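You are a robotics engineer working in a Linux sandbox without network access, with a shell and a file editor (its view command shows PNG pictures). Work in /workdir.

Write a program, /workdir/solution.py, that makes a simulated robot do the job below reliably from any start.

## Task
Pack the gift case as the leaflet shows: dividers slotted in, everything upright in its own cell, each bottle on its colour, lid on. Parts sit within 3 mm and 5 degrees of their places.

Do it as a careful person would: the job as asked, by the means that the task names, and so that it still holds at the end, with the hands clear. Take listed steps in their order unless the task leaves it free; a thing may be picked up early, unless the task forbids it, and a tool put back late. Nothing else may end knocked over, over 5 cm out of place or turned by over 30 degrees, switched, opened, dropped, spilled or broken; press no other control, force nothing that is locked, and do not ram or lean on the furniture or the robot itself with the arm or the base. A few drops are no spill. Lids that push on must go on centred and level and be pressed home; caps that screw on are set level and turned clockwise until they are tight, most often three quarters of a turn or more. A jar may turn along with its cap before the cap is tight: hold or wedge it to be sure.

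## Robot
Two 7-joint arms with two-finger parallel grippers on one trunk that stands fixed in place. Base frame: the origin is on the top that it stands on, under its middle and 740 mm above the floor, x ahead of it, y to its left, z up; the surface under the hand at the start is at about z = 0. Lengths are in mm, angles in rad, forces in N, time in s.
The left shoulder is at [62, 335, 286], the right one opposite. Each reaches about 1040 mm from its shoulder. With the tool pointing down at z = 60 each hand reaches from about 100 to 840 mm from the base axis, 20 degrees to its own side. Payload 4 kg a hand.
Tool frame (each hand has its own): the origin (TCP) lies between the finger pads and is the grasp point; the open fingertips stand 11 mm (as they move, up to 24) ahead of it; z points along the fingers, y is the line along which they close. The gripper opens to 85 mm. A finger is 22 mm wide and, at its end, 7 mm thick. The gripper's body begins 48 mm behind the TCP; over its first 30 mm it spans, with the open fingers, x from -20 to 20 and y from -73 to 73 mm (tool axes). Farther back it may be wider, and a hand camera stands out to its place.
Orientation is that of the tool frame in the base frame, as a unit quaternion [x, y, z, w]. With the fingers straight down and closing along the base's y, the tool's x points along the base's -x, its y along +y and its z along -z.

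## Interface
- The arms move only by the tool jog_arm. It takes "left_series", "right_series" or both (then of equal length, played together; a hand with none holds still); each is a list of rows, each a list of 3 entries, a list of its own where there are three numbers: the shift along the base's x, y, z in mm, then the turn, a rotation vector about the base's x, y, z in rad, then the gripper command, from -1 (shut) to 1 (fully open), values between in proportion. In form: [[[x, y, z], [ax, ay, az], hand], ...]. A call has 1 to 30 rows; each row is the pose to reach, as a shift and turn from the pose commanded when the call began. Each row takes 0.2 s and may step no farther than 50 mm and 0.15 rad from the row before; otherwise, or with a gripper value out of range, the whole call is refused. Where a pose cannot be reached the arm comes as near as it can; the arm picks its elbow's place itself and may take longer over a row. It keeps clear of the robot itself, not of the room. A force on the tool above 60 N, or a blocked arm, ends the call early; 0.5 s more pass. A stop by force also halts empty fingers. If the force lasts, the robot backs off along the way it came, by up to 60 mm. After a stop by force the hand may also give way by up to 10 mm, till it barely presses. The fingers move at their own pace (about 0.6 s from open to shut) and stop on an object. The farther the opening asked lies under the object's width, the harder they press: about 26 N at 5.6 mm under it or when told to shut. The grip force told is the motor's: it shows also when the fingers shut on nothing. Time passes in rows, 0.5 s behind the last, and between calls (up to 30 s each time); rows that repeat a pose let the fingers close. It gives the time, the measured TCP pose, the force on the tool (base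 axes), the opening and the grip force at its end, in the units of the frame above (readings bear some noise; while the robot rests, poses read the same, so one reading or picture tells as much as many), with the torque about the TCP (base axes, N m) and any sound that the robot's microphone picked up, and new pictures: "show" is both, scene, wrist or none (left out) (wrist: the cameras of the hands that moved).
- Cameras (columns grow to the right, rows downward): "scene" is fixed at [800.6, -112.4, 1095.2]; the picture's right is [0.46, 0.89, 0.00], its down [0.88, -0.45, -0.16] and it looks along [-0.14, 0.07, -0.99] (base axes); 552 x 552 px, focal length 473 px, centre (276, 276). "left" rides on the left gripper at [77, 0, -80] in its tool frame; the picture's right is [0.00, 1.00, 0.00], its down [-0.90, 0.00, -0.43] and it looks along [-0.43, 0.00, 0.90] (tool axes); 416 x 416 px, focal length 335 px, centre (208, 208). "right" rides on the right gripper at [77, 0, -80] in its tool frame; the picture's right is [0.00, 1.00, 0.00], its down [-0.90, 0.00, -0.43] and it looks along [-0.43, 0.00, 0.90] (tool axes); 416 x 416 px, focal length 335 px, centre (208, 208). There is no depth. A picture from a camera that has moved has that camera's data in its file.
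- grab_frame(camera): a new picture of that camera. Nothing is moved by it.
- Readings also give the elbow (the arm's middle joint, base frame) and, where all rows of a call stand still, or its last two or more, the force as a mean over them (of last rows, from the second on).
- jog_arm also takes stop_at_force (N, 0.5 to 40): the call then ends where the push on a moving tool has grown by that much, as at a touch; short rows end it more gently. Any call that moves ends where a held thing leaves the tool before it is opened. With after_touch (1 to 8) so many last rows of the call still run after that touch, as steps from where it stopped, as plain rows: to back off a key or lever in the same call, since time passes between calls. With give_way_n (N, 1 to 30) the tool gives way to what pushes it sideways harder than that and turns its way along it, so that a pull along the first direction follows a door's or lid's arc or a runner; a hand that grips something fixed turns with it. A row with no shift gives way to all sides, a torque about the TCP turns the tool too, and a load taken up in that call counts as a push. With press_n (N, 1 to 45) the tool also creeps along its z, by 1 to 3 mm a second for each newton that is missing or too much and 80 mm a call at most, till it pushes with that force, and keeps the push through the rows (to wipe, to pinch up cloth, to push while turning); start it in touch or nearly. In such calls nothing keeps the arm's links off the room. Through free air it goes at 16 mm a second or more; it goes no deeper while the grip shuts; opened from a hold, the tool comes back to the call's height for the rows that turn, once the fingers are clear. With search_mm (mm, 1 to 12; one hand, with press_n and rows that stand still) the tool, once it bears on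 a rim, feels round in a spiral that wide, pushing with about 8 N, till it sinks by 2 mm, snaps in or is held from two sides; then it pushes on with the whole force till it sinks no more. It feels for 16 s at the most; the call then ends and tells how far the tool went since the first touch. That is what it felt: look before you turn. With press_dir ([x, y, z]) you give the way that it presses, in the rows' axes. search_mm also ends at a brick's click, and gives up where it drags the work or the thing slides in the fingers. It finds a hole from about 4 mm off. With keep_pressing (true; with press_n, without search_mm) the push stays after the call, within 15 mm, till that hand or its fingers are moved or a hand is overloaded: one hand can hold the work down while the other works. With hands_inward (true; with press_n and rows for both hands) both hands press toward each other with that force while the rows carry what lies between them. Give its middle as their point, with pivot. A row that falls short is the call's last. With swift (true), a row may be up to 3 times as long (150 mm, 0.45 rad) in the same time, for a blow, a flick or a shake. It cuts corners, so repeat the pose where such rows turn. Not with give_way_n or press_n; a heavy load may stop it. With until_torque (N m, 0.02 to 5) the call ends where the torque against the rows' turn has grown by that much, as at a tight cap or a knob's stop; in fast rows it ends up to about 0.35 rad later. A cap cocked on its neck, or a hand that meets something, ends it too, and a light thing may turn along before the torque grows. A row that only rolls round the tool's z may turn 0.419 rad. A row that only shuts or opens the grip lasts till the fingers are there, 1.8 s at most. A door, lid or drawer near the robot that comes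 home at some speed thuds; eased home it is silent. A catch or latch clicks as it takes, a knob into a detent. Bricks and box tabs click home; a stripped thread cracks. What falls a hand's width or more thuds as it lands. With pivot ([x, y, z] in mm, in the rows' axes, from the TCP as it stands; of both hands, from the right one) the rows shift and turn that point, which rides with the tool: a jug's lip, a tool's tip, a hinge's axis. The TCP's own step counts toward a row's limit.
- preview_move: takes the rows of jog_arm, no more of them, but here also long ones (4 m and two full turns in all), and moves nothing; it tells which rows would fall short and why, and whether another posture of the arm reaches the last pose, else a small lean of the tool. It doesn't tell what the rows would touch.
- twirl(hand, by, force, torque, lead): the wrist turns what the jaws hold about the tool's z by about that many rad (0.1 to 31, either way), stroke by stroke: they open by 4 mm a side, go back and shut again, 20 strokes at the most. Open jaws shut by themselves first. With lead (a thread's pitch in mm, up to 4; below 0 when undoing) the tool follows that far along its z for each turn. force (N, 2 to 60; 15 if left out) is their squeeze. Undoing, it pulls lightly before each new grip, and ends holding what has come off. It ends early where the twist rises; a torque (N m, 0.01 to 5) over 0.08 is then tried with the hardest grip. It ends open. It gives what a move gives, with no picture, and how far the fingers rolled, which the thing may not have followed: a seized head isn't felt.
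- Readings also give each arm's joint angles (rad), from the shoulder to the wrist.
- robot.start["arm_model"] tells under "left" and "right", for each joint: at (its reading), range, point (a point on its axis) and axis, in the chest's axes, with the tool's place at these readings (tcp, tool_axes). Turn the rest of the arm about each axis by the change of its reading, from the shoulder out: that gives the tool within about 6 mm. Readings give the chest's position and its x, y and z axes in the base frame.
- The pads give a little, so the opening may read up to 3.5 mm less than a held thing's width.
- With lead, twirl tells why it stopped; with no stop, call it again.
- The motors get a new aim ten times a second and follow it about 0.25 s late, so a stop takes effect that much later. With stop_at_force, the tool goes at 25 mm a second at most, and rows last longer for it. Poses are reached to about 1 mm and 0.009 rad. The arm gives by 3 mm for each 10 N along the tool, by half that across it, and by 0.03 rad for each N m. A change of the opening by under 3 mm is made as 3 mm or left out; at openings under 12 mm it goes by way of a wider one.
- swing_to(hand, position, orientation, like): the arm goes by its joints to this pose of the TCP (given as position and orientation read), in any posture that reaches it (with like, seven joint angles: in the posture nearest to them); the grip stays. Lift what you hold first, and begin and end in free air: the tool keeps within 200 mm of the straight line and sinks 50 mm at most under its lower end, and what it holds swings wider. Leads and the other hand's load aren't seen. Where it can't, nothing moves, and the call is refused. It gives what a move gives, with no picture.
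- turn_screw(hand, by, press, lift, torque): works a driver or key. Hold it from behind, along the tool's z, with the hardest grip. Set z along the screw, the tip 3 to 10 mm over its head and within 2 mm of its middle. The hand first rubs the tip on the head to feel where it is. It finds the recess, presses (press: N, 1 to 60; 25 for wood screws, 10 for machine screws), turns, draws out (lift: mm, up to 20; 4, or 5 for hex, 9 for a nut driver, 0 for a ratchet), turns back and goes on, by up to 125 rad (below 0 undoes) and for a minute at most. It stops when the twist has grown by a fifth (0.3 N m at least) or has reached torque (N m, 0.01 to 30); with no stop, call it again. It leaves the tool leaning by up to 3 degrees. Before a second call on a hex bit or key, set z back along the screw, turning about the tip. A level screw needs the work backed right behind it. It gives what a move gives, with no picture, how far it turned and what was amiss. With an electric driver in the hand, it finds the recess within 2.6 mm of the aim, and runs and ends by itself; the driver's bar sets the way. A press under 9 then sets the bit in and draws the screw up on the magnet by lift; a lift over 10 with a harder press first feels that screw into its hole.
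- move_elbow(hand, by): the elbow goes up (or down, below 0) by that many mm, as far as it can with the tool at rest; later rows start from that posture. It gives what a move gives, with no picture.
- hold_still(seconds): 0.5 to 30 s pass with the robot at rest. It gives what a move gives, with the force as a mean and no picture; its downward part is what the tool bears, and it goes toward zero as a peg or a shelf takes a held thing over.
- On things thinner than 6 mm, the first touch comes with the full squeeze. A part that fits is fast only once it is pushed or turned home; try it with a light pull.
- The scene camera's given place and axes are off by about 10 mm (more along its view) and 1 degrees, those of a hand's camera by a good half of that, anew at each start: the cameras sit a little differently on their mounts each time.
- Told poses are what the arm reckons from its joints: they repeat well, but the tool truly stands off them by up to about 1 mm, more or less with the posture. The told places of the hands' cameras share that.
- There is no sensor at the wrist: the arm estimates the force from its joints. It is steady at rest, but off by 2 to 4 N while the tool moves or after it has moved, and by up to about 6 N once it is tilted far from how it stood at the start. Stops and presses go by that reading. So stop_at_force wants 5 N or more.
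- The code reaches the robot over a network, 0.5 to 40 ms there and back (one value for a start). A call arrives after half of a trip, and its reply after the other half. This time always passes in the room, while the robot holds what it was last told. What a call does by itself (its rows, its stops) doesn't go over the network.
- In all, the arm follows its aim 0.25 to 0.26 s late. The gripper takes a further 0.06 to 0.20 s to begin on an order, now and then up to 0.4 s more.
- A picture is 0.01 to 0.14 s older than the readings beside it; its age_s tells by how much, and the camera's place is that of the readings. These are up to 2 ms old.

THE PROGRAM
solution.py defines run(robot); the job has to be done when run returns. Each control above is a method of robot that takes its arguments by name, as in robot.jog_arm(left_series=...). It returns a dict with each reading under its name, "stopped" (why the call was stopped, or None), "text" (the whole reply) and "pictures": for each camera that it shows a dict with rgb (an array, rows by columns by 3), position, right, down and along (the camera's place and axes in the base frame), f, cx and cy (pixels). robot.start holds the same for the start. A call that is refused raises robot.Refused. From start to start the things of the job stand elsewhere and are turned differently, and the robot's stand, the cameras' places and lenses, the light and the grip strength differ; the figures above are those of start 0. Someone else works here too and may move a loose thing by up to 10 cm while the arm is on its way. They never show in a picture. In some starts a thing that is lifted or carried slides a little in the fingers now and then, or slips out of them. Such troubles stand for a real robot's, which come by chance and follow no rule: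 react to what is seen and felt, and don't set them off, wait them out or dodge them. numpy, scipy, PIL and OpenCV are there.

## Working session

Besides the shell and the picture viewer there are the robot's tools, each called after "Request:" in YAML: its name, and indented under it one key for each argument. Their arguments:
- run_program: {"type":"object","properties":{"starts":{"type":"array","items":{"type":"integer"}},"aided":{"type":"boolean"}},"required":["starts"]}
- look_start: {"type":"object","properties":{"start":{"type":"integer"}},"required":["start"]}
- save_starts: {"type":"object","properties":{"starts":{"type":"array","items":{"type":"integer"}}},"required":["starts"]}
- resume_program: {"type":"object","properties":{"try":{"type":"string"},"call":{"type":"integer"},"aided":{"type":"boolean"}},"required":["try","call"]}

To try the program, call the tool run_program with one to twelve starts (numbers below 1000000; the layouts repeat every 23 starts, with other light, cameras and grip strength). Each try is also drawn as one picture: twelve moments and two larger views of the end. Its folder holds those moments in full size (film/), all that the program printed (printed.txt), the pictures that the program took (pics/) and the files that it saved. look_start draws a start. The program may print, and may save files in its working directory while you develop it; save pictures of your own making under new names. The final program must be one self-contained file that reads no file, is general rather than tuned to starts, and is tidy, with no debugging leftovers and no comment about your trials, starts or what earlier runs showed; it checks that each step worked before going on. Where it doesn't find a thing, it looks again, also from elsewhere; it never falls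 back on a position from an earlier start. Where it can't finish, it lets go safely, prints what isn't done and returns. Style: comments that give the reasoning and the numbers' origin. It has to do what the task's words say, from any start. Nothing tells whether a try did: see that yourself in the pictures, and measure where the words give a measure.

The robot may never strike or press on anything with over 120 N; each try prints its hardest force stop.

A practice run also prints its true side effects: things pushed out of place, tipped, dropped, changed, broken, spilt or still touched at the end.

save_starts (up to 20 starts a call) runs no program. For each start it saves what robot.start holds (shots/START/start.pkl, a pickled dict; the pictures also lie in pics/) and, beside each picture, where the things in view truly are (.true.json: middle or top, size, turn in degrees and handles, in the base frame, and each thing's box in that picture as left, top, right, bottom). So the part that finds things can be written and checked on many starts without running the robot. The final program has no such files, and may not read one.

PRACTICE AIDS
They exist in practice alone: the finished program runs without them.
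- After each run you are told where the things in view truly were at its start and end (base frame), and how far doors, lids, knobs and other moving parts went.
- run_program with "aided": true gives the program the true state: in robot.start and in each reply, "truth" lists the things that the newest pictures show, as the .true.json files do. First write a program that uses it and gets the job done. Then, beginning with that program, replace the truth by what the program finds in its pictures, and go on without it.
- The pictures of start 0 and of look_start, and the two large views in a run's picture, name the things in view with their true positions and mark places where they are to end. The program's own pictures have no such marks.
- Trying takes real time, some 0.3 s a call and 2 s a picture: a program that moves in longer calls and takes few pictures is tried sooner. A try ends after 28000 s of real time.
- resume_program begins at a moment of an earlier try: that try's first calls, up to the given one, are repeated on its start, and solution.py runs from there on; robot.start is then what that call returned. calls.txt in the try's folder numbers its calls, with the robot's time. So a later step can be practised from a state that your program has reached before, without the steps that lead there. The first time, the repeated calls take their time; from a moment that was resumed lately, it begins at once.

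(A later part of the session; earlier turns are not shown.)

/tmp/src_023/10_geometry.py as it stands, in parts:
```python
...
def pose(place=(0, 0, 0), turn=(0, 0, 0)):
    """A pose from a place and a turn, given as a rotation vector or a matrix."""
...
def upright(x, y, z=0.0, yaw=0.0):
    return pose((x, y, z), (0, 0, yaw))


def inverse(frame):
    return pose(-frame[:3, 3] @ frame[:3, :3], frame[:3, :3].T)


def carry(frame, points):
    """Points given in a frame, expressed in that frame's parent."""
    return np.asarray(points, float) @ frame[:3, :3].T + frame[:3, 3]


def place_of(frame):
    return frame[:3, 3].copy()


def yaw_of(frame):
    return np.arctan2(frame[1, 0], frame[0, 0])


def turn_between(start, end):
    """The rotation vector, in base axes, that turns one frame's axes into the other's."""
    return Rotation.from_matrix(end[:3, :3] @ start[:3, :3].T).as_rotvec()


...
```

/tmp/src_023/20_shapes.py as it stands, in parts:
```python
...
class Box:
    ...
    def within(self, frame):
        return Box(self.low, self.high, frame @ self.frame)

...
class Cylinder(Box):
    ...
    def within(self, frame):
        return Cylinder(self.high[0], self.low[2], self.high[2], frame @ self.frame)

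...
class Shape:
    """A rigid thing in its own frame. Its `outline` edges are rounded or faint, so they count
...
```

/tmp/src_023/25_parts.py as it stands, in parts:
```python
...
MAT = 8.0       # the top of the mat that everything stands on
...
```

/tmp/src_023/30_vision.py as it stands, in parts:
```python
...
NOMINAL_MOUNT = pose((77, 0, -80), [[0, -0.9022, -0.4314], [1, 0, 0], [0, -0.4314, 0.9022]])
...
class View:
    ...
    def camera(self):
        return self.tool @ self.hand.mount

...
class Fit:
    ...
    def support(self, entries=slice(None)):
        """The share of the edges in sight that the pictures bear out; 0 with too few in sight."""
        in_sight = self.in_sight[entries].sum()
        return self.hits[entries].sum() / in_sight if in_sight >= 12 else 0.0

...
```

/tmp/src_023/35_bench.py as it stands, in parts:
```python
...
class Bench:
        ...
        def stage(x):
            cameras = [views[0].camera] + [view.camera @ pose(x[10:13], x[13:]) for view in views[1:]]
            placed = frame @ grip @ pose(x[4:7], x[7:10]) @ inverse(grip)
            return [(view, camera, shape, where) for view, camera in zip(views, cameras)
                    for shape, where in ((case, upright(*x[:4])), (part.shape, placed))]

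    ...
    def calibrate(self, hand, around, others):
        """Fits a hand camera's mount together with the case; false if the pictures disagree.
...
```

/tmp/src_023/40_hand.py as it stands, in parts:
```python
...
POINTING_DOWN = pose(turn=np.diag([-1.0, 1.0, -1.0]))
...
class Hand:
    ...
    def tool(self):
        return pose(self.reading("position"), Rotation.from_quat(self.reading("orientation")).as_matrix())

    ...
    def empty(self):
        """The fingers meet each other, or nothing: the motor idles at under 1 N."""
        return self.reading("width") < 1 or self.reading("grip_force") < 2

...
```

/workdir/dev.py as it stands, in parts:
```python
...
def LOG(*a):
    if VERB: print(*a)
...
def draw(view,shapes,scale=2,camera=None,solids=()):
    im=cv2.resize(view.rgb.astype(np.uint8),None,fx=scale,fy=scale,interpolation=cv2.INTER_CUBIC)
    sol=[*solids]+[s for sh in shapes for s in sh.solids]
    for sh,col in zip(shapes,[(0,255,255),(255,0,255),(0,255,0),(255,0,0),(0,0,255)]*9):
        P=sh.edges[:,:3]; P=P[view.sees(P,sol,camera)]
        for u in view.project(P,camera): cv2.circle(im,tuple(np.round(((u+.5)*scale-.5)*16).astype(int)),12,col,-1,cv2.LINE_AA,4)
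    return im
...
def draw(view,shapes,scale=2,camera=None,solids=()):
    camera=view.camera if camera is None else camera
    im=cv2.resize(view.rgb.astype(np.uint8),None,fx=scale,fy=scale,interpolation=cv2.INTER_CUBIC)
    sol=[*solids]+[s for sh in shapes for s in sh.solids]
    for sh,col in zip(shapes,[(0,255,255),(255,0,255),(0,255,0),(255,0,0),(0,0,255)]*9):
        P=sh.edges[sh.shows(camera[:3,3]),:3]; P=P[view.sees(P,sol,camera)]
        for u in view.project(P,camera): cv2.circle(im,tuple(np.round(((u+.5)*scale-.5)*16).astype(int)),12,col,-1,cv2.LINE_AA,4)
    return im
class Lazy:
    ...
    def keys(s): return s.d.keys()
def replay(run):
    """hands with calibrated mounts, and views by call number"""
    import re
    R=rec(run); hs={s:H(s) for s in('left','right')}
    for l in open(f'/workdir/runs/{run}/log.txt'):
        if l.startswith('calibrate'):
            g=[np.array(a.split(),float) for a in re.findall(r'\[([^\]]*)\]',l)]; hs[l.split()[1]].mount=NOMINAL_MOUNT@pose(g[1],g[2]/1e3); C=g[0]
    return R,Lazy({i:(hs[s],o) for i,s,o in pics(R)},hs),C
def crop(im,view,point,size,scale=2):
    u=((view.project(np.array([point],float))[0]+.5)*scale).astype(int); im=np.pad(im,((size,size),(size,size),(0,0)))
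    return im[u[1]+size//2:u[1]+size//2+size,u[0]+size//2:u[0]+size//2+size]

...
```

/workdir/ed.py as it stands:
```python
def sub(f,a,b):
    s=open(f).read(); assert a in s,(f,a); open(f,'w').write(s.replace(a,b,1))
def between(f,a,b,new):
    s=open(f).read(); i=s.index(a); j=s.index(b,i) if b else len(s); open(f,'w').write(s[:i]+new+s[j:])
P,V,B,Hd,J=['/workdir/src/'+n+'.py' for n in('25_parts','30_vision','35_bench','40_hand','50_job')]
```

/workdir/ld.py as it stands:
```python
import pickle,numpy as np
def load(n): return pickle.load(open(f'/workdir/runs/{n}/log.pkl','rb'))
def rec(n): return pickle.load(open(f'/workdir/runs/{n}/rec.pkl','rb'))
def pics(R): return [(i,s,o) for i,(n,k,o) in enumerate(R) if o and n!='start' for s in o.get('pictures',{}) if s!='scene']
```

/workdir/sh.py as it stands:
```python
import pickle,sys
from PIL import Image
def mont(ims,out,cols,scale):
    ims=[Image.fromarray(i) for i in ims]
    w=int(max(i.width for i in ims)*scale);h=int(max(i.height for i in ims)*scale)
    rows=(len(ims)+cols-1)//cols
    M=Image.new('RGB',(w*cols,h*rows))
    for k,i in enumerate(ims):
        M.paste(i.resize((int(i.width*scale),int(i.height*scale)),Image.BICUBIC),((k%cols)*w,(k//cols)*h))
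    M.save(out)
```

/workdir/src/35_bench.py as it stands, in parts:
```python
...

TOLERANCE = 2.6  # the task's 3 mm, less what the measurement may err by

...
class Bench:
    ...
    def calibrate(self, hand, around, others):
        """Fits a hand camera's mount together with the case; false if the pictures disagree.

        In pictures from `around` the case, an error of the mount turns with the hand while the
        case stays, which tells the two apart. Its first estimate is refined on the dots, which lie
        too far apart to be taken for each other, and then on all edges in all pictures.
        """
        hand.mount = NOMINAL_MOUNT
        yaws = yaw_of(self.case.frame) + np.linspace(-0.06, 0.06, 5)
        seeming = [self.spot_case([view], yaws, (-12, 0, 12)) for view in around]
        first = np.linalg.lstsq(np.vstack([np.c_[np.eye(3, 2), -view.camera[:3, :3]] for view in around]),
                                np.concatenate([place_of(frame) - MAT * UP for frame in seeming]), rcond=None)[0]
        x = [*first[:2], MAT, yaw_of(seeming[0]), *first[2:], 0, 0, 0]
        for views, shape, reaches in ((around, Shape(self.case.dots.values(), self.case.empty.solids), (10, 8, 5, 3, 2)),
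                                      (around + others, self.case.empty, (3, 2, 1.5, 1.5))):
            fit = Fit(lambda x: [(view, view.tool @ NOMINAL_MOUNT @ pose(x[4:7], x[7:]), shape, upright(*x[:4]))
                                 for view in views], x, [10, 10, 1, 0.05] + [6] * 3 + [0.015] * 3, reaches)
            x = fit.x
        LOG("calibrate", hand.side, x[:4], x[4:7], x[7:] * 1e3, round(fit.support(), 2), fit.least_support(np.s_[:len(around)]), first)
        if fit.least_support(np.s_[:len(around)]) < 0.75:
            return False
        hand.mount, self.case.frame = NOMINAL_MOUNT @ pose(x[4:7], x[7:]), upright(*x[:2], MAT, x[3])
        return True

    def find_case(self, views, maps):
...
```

View /workdir/runs/024_start4/film.png

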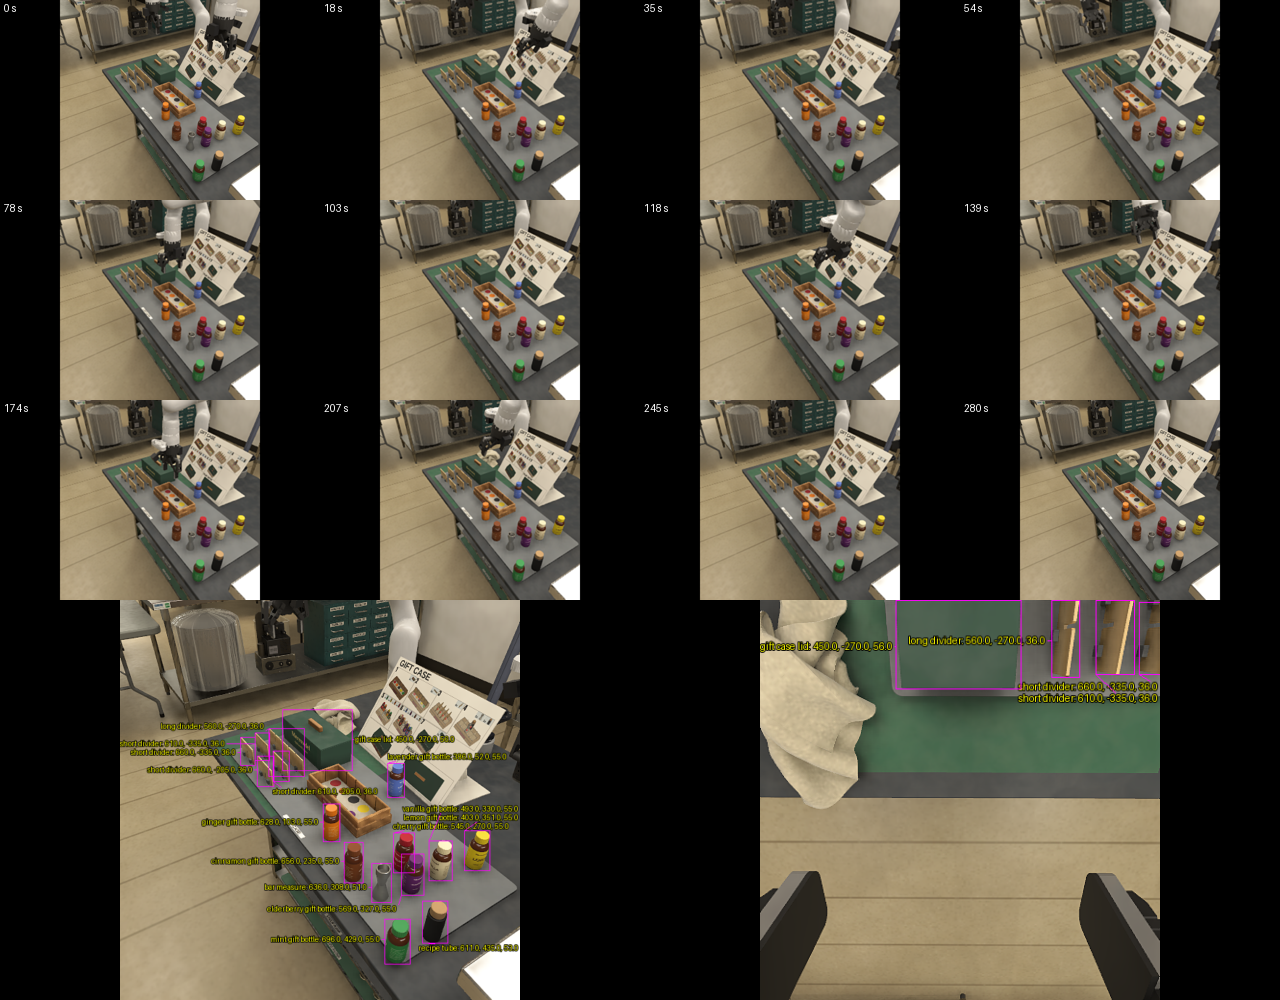

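```bash
cd /workdir && cat > t38.py <<'E'
from dev import *
R,Vw,C=replay('024_start4')
ids=list(Vw.keys()); print(ids)
b=Bench()
for k in (0,24,48):
    around=[Vw[i] for i in ids[k+20:k+24]]; others=[Vw[i] for i in ids[k:k+10]]
    b.case.frame=upright(526,22,8,1.56)
    h=around[0].hand
    import types
    fits=[]
    F=Fit
    class Fit2(F):
        def __init__(s,*a,**k): super().__init__(*a,**k); fits.append(s)
    Fit=Fit2
    ok=b.calibrate(h,around,others); Fit=F
    for f in fits: print(f.x[:7],f.x[7:]*1e3,f.hits/np.maximum(f.in_sight,1),f.in_sight)
    if k==24:
        f=fits[-1]; mont([crop(draw(v,[s.within(fr)],3,c),v,(525,20,30),1000,3) for v,c,s,fr in f.stage(f.x)[:4]],'v/a.png',2,.7)
E
python t38.py
```

```text
[6, 8, 10, 12, 14, 16, 18, 20, 22, 24, 27, 29, 31, 33, 35, 37, 39, 41, 43, 45, 48, 50, 52, 54, 59, 61, 63, 65, 67, 69, 71, 73, 75, 77, 80, 82, 84, 86, 88, 90, 92, 94, 96, 98, 101, 103, 105, 107, 112, 114, 116, 118, 120, 122, 124, 126, 128, 130, 133, 135, 137, 139, 141, 143, 145, 147, 149, 151, 154, 156, 158, 160]
spot 0.43557557463645935 [526.  16.   8.] 1.59
spot 0.4563671052455902 [528.  24.   8.] 1.59
spot 0.4491621255874634 [520.  22.   8.] 1.59
spot 0.4414364695549011 [520.  16.   8.] 1.59
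calibrate left [524.1   19.79   9.54   1.57] [ 4.58 -3.22 -0.57] [-0.17 -6.19 10.25] 0.87 0.6946826758147513 [523.49  19.51   3.49  -3.15  -1.55]
spot 0.4398539066314697 [528.  16.   8.] 1.59
spot 0.4501642882823944 [528.  24.   8.] 1.59
spot 0.4468054473400116 [520.  22.   8.] 1.59
spot 0.4419224262237549 [520.  14.   8.] 1.59
calibrate left [524.    19.81   8.84   1.57] [ 2.76 -3.56 -0.23] [-1.84 -0.83 11.79] 0.86 0.5028248587570622 [524.    19.     3.49  -4.04  -1.99]Traceback (most recent call last):
  File "/workdir/t38.py", line 18, in <module>
    f=fits[-1]; mont([crop(draw(v,[s.within(fr)],3,c),v,(525,20,30),1000,3) for v,c,s,fr in f.stage(f.x)[:4]],'v/a.png',2,.7)
      ~~~~^^^^
IndexError: list index out of range
```

View /workdir/v/a.png

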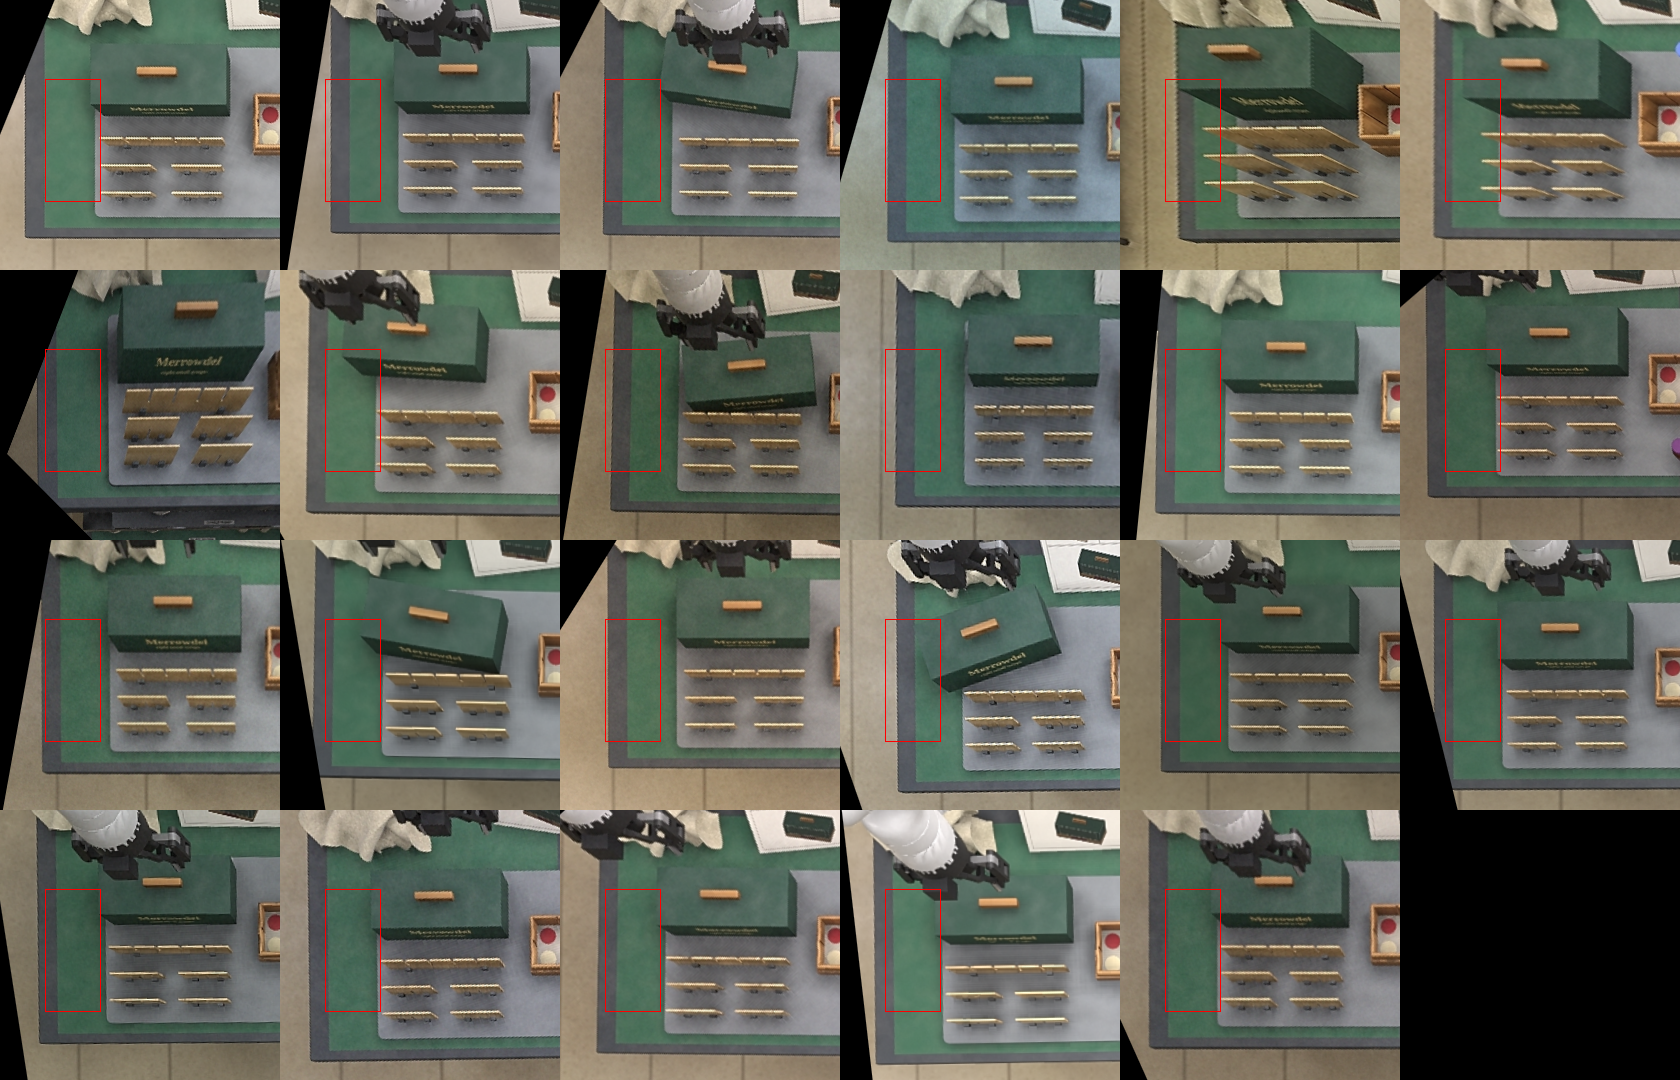

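```bash
cd /workdir && sed -i 's/^from dev import \*/from dev import *\nimport dev/; s/^    Fit=Fit2/    dev.Fit=Fit2/; s/; Fit=F$/; dev.Fit=F/' t38.py && python t38.py | grep -v ^spot
```

```text
[6, 8, 10, 12, 14, 16, 18, 20, 22, 24, 27, 29, 31, 33, 35, 37, 39, 41, 43, 45, 48, 50, 52, 54, 59, 61, 63, 65, 67, 69, 71, 73, 75, 77, 80, 82, 84, 86, 88, 90, 92, 94, 96, 98, 101, 103, 105, 107, 112, 114, 116, 118, 120, 122, 124, 126, 128, 130, 133, 135, 137, 139, 141, 143, 145, 147, 149, 151, 154, 156, 158, 160]
calibrate left [524.1   19.79   9.54   1.57] [ 4.58 -3.22 -0.57] [-0.17 -6.19 10.25] 0.87 0.6946826758147513 [523.49  19.51   3.49  -3.15  -1.55]
[524.    19.75   7.57   1.58   4.95  -2.05   0.47] [ 6.38 -6.95  5.62] [0.93 1.   1.   1.  ] [243 288 252 288]
[524.1   19.79   9.54   1.57   4.58  -3.22  -0.57] [-0.17 -6.19 10.25] [0.69 0.85 0.98 0.82 0.   0.62 0.55 0.95 0.93 0.93 0.96 0.94 0.93 0.  ] [583 708 592 708   0  29 302 553 552 638 641 353  29   0]
calibrate left [524.    19.81   8.84   1.57] [ 2.76 -3.56 -0.23] [-1.84 -0.83 11.79] 0.86 0.5028248587570622 [524.    19.     3.49  -4.04  -1.99]
[523.98  19.5    7.9    1.57   4.79  -1.23   0.11] [ 8.42 -7.04  6.4 ] [0.98 1.   0.99 0.97] [246 288 252 288]
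[524.    19.81   8.84   1.57   2.76  -3.56  -0.23] [-1.84 -0.83 11.79] [0.93 0.86 0.97 0.5  0.   1.   0.77 0.94 0.97 0.87 0.91 0.86 0.   0.  ] [583 706 592 708   0  27 236 554 588 541 578 296   0   0]
calibrate left [524.11  19.53   9.34   1.57] [ 3.4  -3.27 -0.8 ] [-0.77 -2.52 10.05] 0.85 0.730225988700565 [524.5   19.     3.    -4.03  -1.99]
[524.15  19.32   8.26   1.6    2.05  -2.17  -0.13] [  5.26   4.16 -11.65] [1. 1. 1. 1.] [243 288 252 288]
[524.11  19.53   9.34   1.57   3.4   -3.27  -0.8 ] [-0.77 -2.52 10.05] [0.95 0.89 0.98 0.73 0.   0.   0.45 0.89 0.98 0.83 0.77 0.74 0.   0.  ] [583 708 592 708   0   0 217 514 576 545 537 239   0   0]
```

View /workdir/v/a.png

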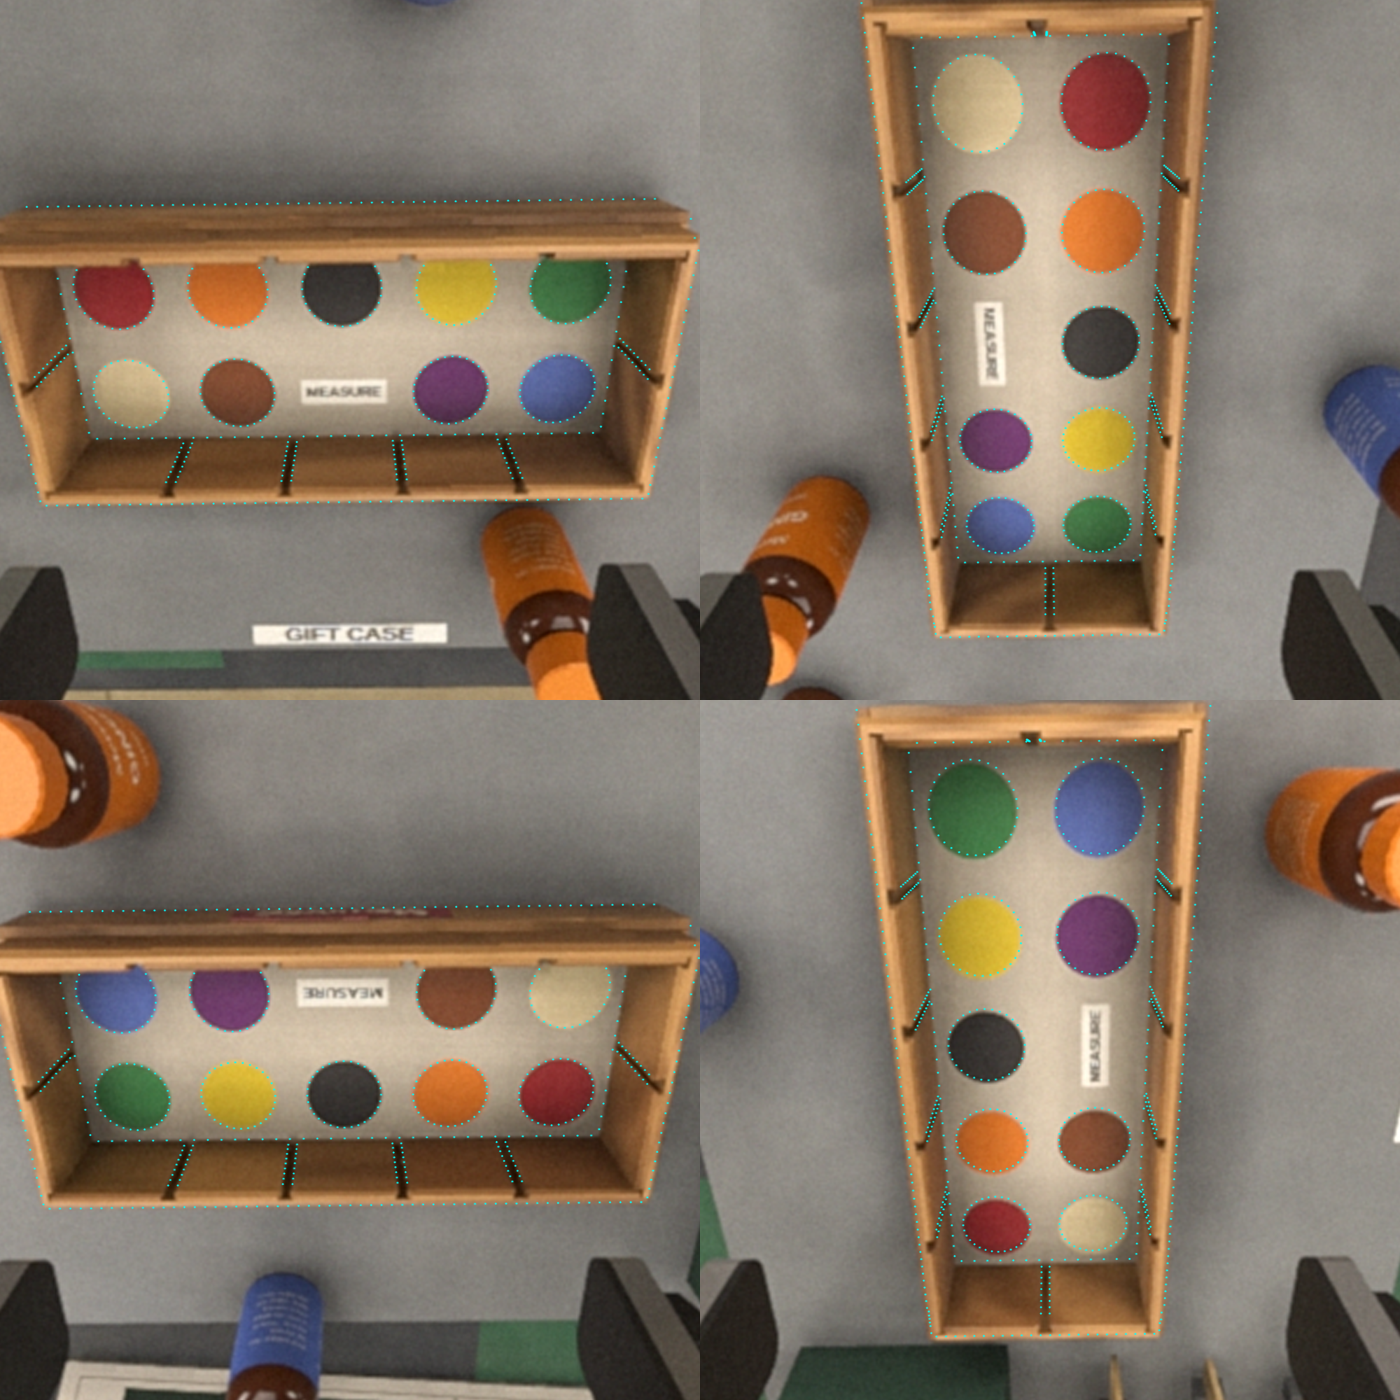

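```bash
cd /workdir && cat > t39.py <<'E'
from dev import *
def per_view(run,X,Y,side):
    R,Vw,C=replay(run); ids=[i for i in Vw.keys() if Vw.d[i][0].side==side][:14]
    b=Bench(); fr=upright(X,Y,8,np.pi/2)
    print(run,side)
    for i in ids:
        v=Vw[i]
        f=Fit(lambda x:[(v,pose(x[:3])@v.camera@pose((0,0,0),x[3:]),b.case.empty,fr)],np.zeros(6),[2,2,2,.004,.004,.004],(4,3,2,1.5,1.5))
        if f.in_sight[0]>300:
            cam=f.stage(f.x)[0][1]; p=place_of(fr)+(0,0,20)
            print(i,place_of(v.tool).round(),round(v.hand.__class__ is H and yaw_of(v.tool@POINTING_DOWN),2),'sup',round(f.support(),2),'shift at case',carry(cam@inverse(v.camera),p)-p,'rot',turn_between(v.camera,cam)*1e3,R[i][2][side+'_joint angles'], v.focal)
per_view('024_start4',525,20,'left')
per_view('024_start3',525,20,'left')
per_view('024_start3',525,20,'right')
E
python t39.py; grep -h "^calibrate" runs/01[2-7]*/log.txt runs/024*/log.txt | cut -c1-110
```

```text
024_start4 left
12 [441. 135. 324.] 1.58 sup 0.97 shift at case [ 0.69  0.41 -1.56] rot [-1.25 -5.36 -0.37] [-0.497, 0.311, -0.864, 1.651, -0.204, 1.143, 1.311] 334.8
14 [440.  -5. 325.] 1.57 sup 0.94 shift at case [ 1.34 -0.4  -1.61] rot [ 0.98 -4.55  0.99] [-0.063, 0.415, -0.81, 1.513, -0.061, 1.051, 0.937] 334.8
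16 [580.  -5. 325.] 1.57 sup 0.95 shift at case [ 1.08 -0.44 -2.54] rot [-1.52 -2.4  -1.09] [0.058, 0.71, -0.702, 1.014, 0.065, 1.288, 0.986] 334.8
18 [580. 135. 324.] 1.57 sup 0.96 shift at case [ 1.23  0.1  -2.18] rot [-2.52 -0.82 -1.03] [-0.272, 0.646, -0.78, 1.162, 0.023, 1.325, 1.21] 334.8
20 [580. 275. 325.] 1.57 sup 0.95 shift at case [ 1.24  0.41 -2.35] rot [0.82 0.69 1.96] [-0.539, 0.653, -0.787, 1.15, 0.005, 1.442, 1.452] 334.8
48 [502.  22. 207.] 0.0 sup 0.93 shift at case [ 1.41  0.11 -0.96] rot [-0.95  0.07 -2.41] [0.133, 0.812, -0.974, 1.304, 0.672, 1.349, 2.046] 334.8
50 [526.  -1. 207.] 1.56 sup 0.89 shift at case [ 0.73 -0.06 -1.  ] rot [-3.75 -4.42 -2.55] [0.342, 0.785, -0.597, 1.134, 0.426, 1.353, 0.688] 334.8
52 [551.  22. 207.] -3.14 sup 0.98 shift at case [ 0.81  0.03 -1.36] rot [ 4.48 -5.3  -1.88] [0.454, 0.747, -0.215, 1.098, 0.141, 1.328, -0.653] 334.8
54 [526.  46. 206.] -1.58 sup 0.86 shift at case [ 1.12  0.52 -1.65] rot [ 6.23 -0.41 -2.58] [0.618, 0.634, 0.138, 1.293, -0.096, 1.216, -2.04] 334.8
024_start3 left
12 [440. 135. 324.] 1.57 sup 0.98 shift at case [ 0.1  -0.16 -1.2 ] rot [-0.76 -0.86  0.11] [-0.494, 0.309, -0.862, 1.651, -0.206, 1.147, 1.314] 334.8
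14 [441.  -5. 325.] 1.57 sup 0.92 shift at case [-0.08 -0.15 -1.22] rot [ 1.09 -0.26  0.21] [-0.061, 0.415, -0.806, 1.511, -0.061, 1.052, 0.934] 334.8
16 [580.  -5. 325.] 1.57 sup 0.97 shift at case [-0.02 -0.12 -1.37] rot [ 0.36  0.6  -0.7 ] [0.059, 0.709, -0.702, 1.014, 0.065, 1.292, 0.988] 334.8
18 [581. 135. 324.] 1.57 sup 0.98 shift at case [-0.04  0.05 -1.43] rot [-2.99  4.3  -0.76] [-0.272, 0.644, -0.775, 1.164, 0.017, 1.321, 1.211] 334.8
20 [579. 276. 325.] 1.57 sup 0.96 shift at case [ 0.12 -0.35 -2.13] rot [-1.39  3.9   0.22] [-0.543, 0.649, -0.784, 1.155, -0.002, 1.438, 1.454] 334.8
48 [501.  18. 207.] 0.0 sup 0.96 shift at case [ 0.12 -0.22 -1.42] rot [ 0.23 -0.1   0.13] [0.147, 0.806, -0.963, 1.307, 0.67, 1.342, 2.04] 334.8
50 [524.  -6. 206.] 1.57 sup 0.81 shift at case [ 0.01 -0.02 -1.19] rot [1.1  1.76 0.18] [0.356, 0.782, -0.585, 1.136, 0.419, 1.344, 0.674] 334.8
52 [548.  18. 206.] 3.14 sup 0.98 shift at case [ 0.01 -0.15 -1.19] rot [-1.59  1.55  0.55] [0.447, 0.745, -0.241, 1.105, 0.157, 1.321, -0.668] 334.8
54 [524.  42. 207.] -1.57 sup 0.87 shift at case [ 0.02  0.16 -1.07] rot [-0.58 -0.97  0.77] [0.628, 0.632, 0.145, 1.299, -0.103, 1.21, -2.046] 334.8
024_start3 right
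33 [ 440. -134.  324.] -1.57 sup 0.83 shift at case [-0.47 -0.93  0.65] rot [ 1.47  0.19 -1.52] [-0.494, 0.309, -0.862, 1.651, -0.206, 1.145, 1.316] 334.8
35 [440.   5. 325.] -1.58 sup 0.83 shift at case [ 0.   -0.32 -0.39] rot [-0.95 -0.95 -1.12] [-0.063, 0.412, -0.806, 1.517, -0.065, 1.045, 0.932] 334.8
37 [580.   5. 324.] -1.57 sup 0.94 shift at case [-0.01 -0.07 -0.23] rot [-2.49  4.17 -0.15] [0.065, 0.714, -0.698, 1.004, 0.068, 1.3, 0.986] 334.8
39 [ 580. -135.  325.] -1.57 sup 0.88 shift at case [-0.03 -0.46  0.26] rot [ 0.02  1.57 -0.91] [-0.279, 0.641, -0.785, 1.171, 0.021, 1.312, 1.21] 334.8
59 [500.  21. 206.] 0.01 sup 0.9 shift at case [ 0.19 -0.32 -0.52] rot [ 1.83 -0.88  0.68] [0.239, 0.855, -0.958, 1.206, 0.689, 1.388, 2.018] 334.8
61 [525.  44. 207.] -1.57 sup 0.92 shift at case [-0.2  -0.23 -0.44] rot [-2.2   1.22 -0.29] [0.435, 0.852, -0.595, 1.0, 0.447, 1.421, 0.641] 334.8
63 [549.  20. 206.] 3.14 sup 0.89 shift at case [-0.07 -0.17 -0.5 ] rot [-1.84  3.12 -0.63] [0.503, 0.806, -0.267, 0.991, 0.187, 1.377, -0.728] 334.8
65 [525.  -4. 207.] 1.57 sup 0.9 shift at case [-0.21 -0.25 -0.51] rot [-0.16  2.45 -1.68] [0.658, 0.681, 0.108, 1.201, -0.084, 1.255, -2.124] 334.8
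calibrate left [525.74 -30.67   7.86   1.57] [ 2.4   1.34 -0.4 ] [10.77  4.74 -4.56] 0.96
calibrate right [524.9  -30.58   8.62   1.57] [ 3.07 -0.3  -4.19] [-9.57  6.38  4.45] 0.93
calibrate left [525.28  19.75   8.76   1.57] [-1.31 -2.6  -6.36] [ 3.66 -1.88 -3.51] 0.93
calibrate right [525.36  20.09   7.98   1.57] [ 0.5  -4.64 -6.64] [1.83 7.98 6.02] 0.94
calibrate left [524.65  19.42   8.73   1.57] [-4.52  6.58  1.55] [-4.2   7.32 -2.14] 0.94
calibrate right [524.76  19.3    8.46   1.57] [-1.58 -1.88  1.27] [10.6   5.59  1.62] 0.94
calibrate left [525.24  20.2    8.51   1.57] [-2.58 -4.43 13.45] [ 7.26  2.37 -3.63] 0.93
calibrate right [524.42  19.6    9.09   1.57] [ 0.3  -0.02 -4.48] [-8.76  1.99 -5.25] 0.94
calibrate left [517.55  16.57   8.72   1.57] [-0.75 -0.51  2.67] [-0.71 -3.31 -2.47] 0.69
calibrate left [516.39  16.22   7.46   1.57] [-0.27 -2.3   3.82] [-3.63 -1.48 -2.73] 0.7
calibrate left [517.37  17.12   7.26   1.57] [-1.84 -1.53  3.6 ] [-4.08  0.52 -3.59] 0.71
calibrate right [525.13  19.67   8.09   1.57] [-7.34  2.3   3.05] [ 6.13 -0.52 10.23] 0.93
calibrate left [474.62 120.82   8.84   1.57] [-2.09  4.12 -6.26] [ 0.37  1.13 -1.32] 0.91
calibrate right [475.01 119.86   8.22   1.57] [-3.15  1.06 -4.38] [4.23 3.97 1.93] 0.91
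calibrate left [525.27  20.23   8.55   1.57] [-2.22 -4.25 13.47] [ 7.64  1.29 -3.42] 0.93 0.8470254957507082 [
calibrate right [524.39  19.72   8.49   1.57] [-0.06 -0.18 -3.79] [-8.6   2.88 -4.97] 0.93 0.8158640226628895 
calibrate left [524.68 -80.77   8.36   1.57] [ -3.64   2.25 -10.86] [-5.43 -1.48 -0.89] 0.95 0.859574468085106
calibrate right [524.7  -80.77   8.51   1.57] [-4.26 -3.43 -3.27] [-5.64  4.71  0.62] 0.95 0.8441926345609065 
calibrate left [525.6   20.67   7.96   1.57] [-9.42  2.91  3.69] [-1.84 -1.57 -3.06] 0.94 0.8654390934844193 [
calibrate right [525.02  19.73   8.21   1.57] [-7.14  2.6   2.77] [ 6.93 -0.9   8.34] 0.97 0.9471428571428572 
calibrate left [474.59 120.84   8.54   1.57] [-2.33  3.52 -6.06] [-0.76  1.83 -0.8 ] 0.91 0.8045325779036827 [
calibrate right [474.87 119.81   8.27   1.57] [-2.52  1.09 -4.32] [4.43 2.12 1.8 ] 0.91 0.7932011331444759 [47
calibrate left [524.86  19.35   8.46   1.57] [-4.51 -3.97 -3.91] [-6.12  0.25  1.86] 0.95 0.8696883852691218 [
calibrate right [523.47  19.92   8.15   1.57] [-3.98 -5.12 -3.57] [5.97 2.65 7.29] 0.95 0.882768361581921 [522
calibrate left [474.88 -29.94   8.65   1.57] [-5.5  -2.59  0.11] [ 7.21 -5.89  2.31] 0.93 0.8186968838526912 [
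calibrate right [474.39 -30.72   8.7    1.57] [-0.31  2.61  1.85] [-4.86  1.29 -3.7 ] 0.94 0.8764204545454546 
calibrate left [524.87 -79.35   9.76   1.57] [ 0.9   1.29 -2.26] [14.51 14.99 -1.36] 0.95 0.9145299145299145 [
calibrate right [525.52 -79.46   7.25   1.57] [-7.08 -0.27  4.18] [-3.84 -5.12  0.51] 0.97 0.9264497878359265 
calibrate left [474.86  69.71   8.22   1.57] [-0.84  5.56  7.46] [-6.81 -5.37  0.04] 0.95 0.8502824858757062 [
calibrate right [475.07  70.11   8.53   1.57] [-2.68 -1.96 -5.27] [  5.85 -11.1   -0.22] 0.94 0.84985835694050
calibrate left [524.91 -80.5    8.85   1.57] [4.62 1.9  7.52] [  0.59  -6.68 -11.07] 0.95 0.9336158192090396 [
calibrate right [524.48 -80.33   8.52   1.57] [ 4.21  4.45 -5.58] [ 1.81  7.14 -5.56] 0.95 0.8620199146514936 
calibrate left [474.62 119.79   8.21   1.57] [-0.94 -3.76  3.76] [ 4.79  2.2  -3.58] 0.94 0.8484419263456091 [
calibrate right [476.35 120.84   6.58   1.57] [-3.25 -1.95 -2.75] [ 1.22 -0.96 -8.65] 0.9 0.7960339943342776 [
calibrate left [524.96  19.74   8.82   1.57] [ 2.04 -1.89  6.88] [-1.13 -3.6   3.94] 0.95 0.885593220338983 [5
calibrate right [525.04  19.81   8.49   1.57] [ 8.78 -1.97 12.09] [4.14 4.26 3.47] 0.94 0.8605830164765526 [52
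calibrate left [524.87  19.71   8.47   1.57] [-1.46  0.16 -2.31] [-1.55 -1.96  4.64] 0.94 0.8385269121813032 [
calibrate right [524.71  19.98   8.6    1.57] [ 6.44 -6.28  9.47] [ 0.98 -4.42  4.06] 0.94 0.8531073446327684 
calibrate left [524.98  20.11   9.21   1.57] [ -0.9    3.51 -14.08] [-0.84  0.44 -6.07] 0.93 0.811614730878186
calibrate right [525.16  20.26   8.31   1.57] [ 2.03 -2.64 -0.75] [-0.66 -1.91  2.9 ] 0.88 0.8766891891891891 
calibrate left [524.1   19.79   9.54   1.57] [ 4.58 -3.22 -0.57] [-0.17 -6.19 10.25] 0.87 0.6946826758147513 [
calibrate left [524.    19.81   8.84   1.57] [ 2.76 -3.56 -0.23] [-1.84 -0.83 11.79] 0.86 0.5028248587570622 [
calibrate left [524.11  19.53   9.34   1.57] [ 3.4  -3.27 -0.8 ] [-0.77 -2.52 10.05] 0.85 0.730225988700565 [5
```

```bash
cd /workdir && python - <<'E'
from ed import *
between(B,"        x = [*first[:2], MAT, yaw_of(seeming[0])","        LOG(\"calibrate\"","""        x = [*first[:2], MAT, yaw_of(seeming[0]), *first[2:], 0, 0, 0]

        def stage(x):
            return [(view, pose(error) @ view.tool @ NOMINAL_MOUNT @ pose(x[4:7], x[7:10]), shape, upright(*x[:4]))
                    for view, error in zip(views, x[10:].reshape(-1, 3))]

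        dots = Shape(self.case.dots.values(), self.case.empty.solids)
        for views, shape, reaches in ((around, dots, (10, 8, 5, 3, 2)), (around + others, self.case.empty, (3, 2, 1.5, 1.5))):
            fit = Fit(stage, [*x, *np.zeros(3 * len(views))],
                      [10, 10, 1, 0.05] + [6] * 3 + [0.015] * 3 + [ARM_ERROR] * 3 * len(views), reaches)
            x = fit.x[:10]
""")
sub(B,"TOLERANCE = 2.6 ","ARM_ERROR = 0.5  # the tool stands off its told place by up to 1 mm, differently in each posture\nTOLERANCE = 2.6 ")
E
cat > t40.py <<'E'
from dev import *
import dev
for run in sys.argv[1:]:
    R,Vw,C=replay(run); print(run,C)
    for side in('left','right'):
        ids=[i for i in Vw.keys() if Vw.d[i][0].side==side][:14]
        others=[Vw[i] for i in ids[:10]]; around=[v for v in (Vw[i] for i in ids[10:]) if v.tool[2,3]<260]
        if not around: continue
        b=Bench(); b.case.frame=upright(C[0],C[1],8,1.56); h=around[0].hand; old=h.mount.copy(); t=time.time()
        out=[]; dev.LOG=lambda *a: out.append(a)
        b.calibrate(h,around,others); d=inverse(NOMINAL_MOUNT)@old
        print('  ',*out[-1][1:-1],'old',place_of(d),turn_between(np.eye(4),d)*1e3,'tip moves',carry(h.mount@inverse(old),(0,0,20))-(0,0,20),round(time.time()-t,1))
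E
python t40.py 024_start4 024_start1 024_start2 024_start3 017_start100 017_start101 017_start102 017_start103 017_start52 017_start64 014_start26 014_start31
```

```text
024_start4 [524.11  19.53   9.34   1.57]
   left [524.03  19.67   9.74   1.57] [ 4.78 -2.09 -0.66] [ 2.24 -6.59  8.44] 0.9 0.8516949152542372 old [ 3.4  -3.27 -0.8 ] [-0.77 -2.52 10.05] tip moves [-0.83  0.92 -0.15] 5.1
024_start1 [525.04  19.81   8.49   1.57]
   left [524.92  19.71   8.24   1.57] [ 1.8  -2.38  7.31] [-2.14 -2.86  4.03] 0.95 0.8937677053824362 old [ 2.04 -1.89  6.88] [-1.13 -3.6   3.94] tip moves [ 0.16 -0.16  0.53] 5.7
   right [524.98  19.88   8.39   1.57] [ 8.89 -1.84 12.16] [4.55 3.97 2.99] 0.94 0.8639798488664987 old [ 8.78 -1.97 12.09] [4.14 4.26 3.47] tip moves [-0.12  0.09  0.04] 5.2
024_start2 [524.71  19.98   8.6    1.57]
   left [524.96  19.63   8.41   1.57] [-0.89  0.44 -2.34] [-0.75 -3.57  4.26] 0.94 0.8328611898016998 old [-1.46  0.16 -2.31] [-1.55 -1.96  4.64] tip moves [-0.16  0.38 -0.08] 5.3
   right [524.78  20.05   8.52   1.57] [ 6.   -6.02  9.49] [ 1.76 -3.1   4.03] 0.94 0.8545197740112994 old [ 6.44 -6.28  9.47] [ 0.98 -4.42  4.06] tip moves [-0.19 -0.28 -0.02] 5.0
024_start3 [525.16  20.26   8.31   1.57]
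   left [524.89  20.     8.57   1.57] [ -1.52   3.19 -13.48] [-1.21  2.26 -6.1 ] 0.93 0.8116147308781869 old [ -0.9    3.51 -14.08] [-0.84  0.44 -6.07] tip moves [-0.01 -0.37  0.66] 5.4
   right [525.15  20.3    8.01   1.57] [ 1.87 -2.92 -0.6 ] [-1.35 -1.59  3.36] 0.88 0.8817567567567568 old [ 2.03 -2.64 -0.75] [-0.66 -1.91  2.9 ] tip moves [ 0.11 -0.13  0.21] 5.3
017_start100 [523.47  19.92   8.15   1.57]
   left [524.92  19.31   8.12   1.57] [-3.97 -4.14 -3.55] [-6.23 -1.18  1.45] 0.95 0.8739376770538244 old [-4.51 -3.97 -3.91] [-6.12  0.25  1.86] tip moves [-0.02  0.37  0.4 ] 5.2
   right [523.42  20.01   8.63   1.57] [-3.82 -4.38 -4.2 ] [7.42 2.31 6.37] 0.95 0.8813559322033898 old [-3.98 -5.12 -3.57] [5.97 2.65 7.29] tip moves [-0.26  0.15 -0.75] 5.4
017_start101 [474.39 -30.72   8.7    1.57]
   left [474.71 -29.99   8.47   1.57] [-6.63 -2.67  0.27] [ 6.98 -2.61  2.38] 0.93 0.8172804532577904 old [-5.5  -2.59  0.11] [ 7.21 -5.89  2.31] tip moves [-0.02 -0.73  0.15] 5.6
   right [474.34 -30.62   8.33   1.57] [-0.1   2.45  2.03] [-5.1   0.63 -3.42] 0.94 0.8721590909090909 old [-0.31  2.61  1.85] [-4.86  1.29 -3.7 ] tip moves [0.03 0.13 0.22] 5.5
017_start102 [525.52 -79.46   7.25   1.57]
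   left [524.76 -79.54   8.78   1.57] [-0.25  0.82 -1.44] [14.01 18.29 -1.69] 0.96 0.9186875891583453 old [ 0.9   1.29 -2.26] [14.51 14.99 -1.36] tip moves [ 0.01 -0.73  0.92] 5.1
   right [525.72 -79.57   7.56   1.57] [-8.62 -0.21  4.28] [-3.78 -0.73  1.04] 0.97 0.9419263456090652 old [-7.08 -0.27  4.18] [-3.84 -5.12  0.51] tip moves [-0.09 -1.03  0.05] 5.4
017_start103 [475.07  70.11   8.53   1.57]
   left [474.89  69.72   8.12   1.57] [-0.79  5.38  7.52] [-7.21 -5.44 -0.26] 0.95 0.8629943502824858 old [-0.84  5.56  7.46] [-6.81 -5.37  0.04] tip moves [0.09 0.05 0.11] 5.9
   right [475.06  70.12   8.05   1.57] [-2.65 -2.42 -4.85] [  4.89 -11.22  -0.19] 0.93 0.8526912181303116 old [-2.68 -1.96 -5.27] [  5.85 -11.1   -0.22] tip moves [0.13 0.01 0.5 ] 5.5
017_start52 [524.48 -80.33   8.52   1.57]
   left [524.88 -80.52   8.3    1.57] [4.29 1.67 8.09] [  0.55  -5.62 -11.4 ] 0.95 0.9307909604519774 old [4.62 1.9  7.52] [  0.59  -6.68 -11.07] tip moves [-0.05 -0.2   0.63] 5.2
   right [524.39 -80.25   8.37   1.57] [ 4.83  4.58 -5.53] [ 2.24  5.44 -5.83] 0.95 0.8717948717948718 old [ 4.21  4.45 -5.58] [ 1.81  7.14 -5.56] tip moves [-0.09  0.4   0.02] 5.2
017_start64 [476.35 120.84   6.58   1.57]
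   left [474.73 119.79   8.01   1.57] [-0.32 -4.02  3.81] [ 4.2   0.47 -3.41] 0.95 0.8456090651558074 old [-0.94 -3.76  3.76] [ 4.79  2.2  -3.58] tip moves [0.15 0.41 0.12] 5.2
   right [476.66 120.63   6.83   1.57] [-4.23 -2.42 -2.83] [-0.2   1.22 -3.28] 0.93 0.8385269121813032 old [-3.25 -1.95 -2.75] [ 1.22 -0.96 -8.65] tip moves [ 0.3  -0.86  0.01] 5.1
014_start26 [524.39  19.72   8.49   1.57]
   left [525.29  20.19   8.29   1.57] [-2.04 -4.42 13.64] [ 7.3   0.79 -3.61] 0.93 0.8541076487252125 old [-2.22 -4.25 13.47] [ 7.64  1.29 -3.42] tip moves [0.05 0.13 0.21] 5.3
   right [524.4   19.76   8.58   1.57] [ 0.07  0.18 -3.86] [-7.75  2.44 -4.98] 0.94 0.8158640226628895 old [-0.06 -0.18 -3.79] [-8.6   2.88 -4.97] tip moves [-0.21  0.07 -0.14] 5.5
014_start31 [525.02  19.73   8.21   1.57]
   left [525.6   20.69   7.87   1.57] [-9.36  2.72  3.8 ] [-2.27 -1.85 -2.62] 0.95 0.8696883852691218 old [-9.42  2.91  3.69] [-1.84 -1.57 -3.06] tip moves [0.07 0.02 0.16] 5.8
   right [524.94  19.79   8.39   1.57] [-6.74  2.95  2.56] [ 7.74 -2.15  8.52] 0.97 0.9457917261055635 old [-7.14  2.6   2.77] [ 6.93 -0.9   8.34] tip moves [-0.15  0.25 -0.26] 5.1
```

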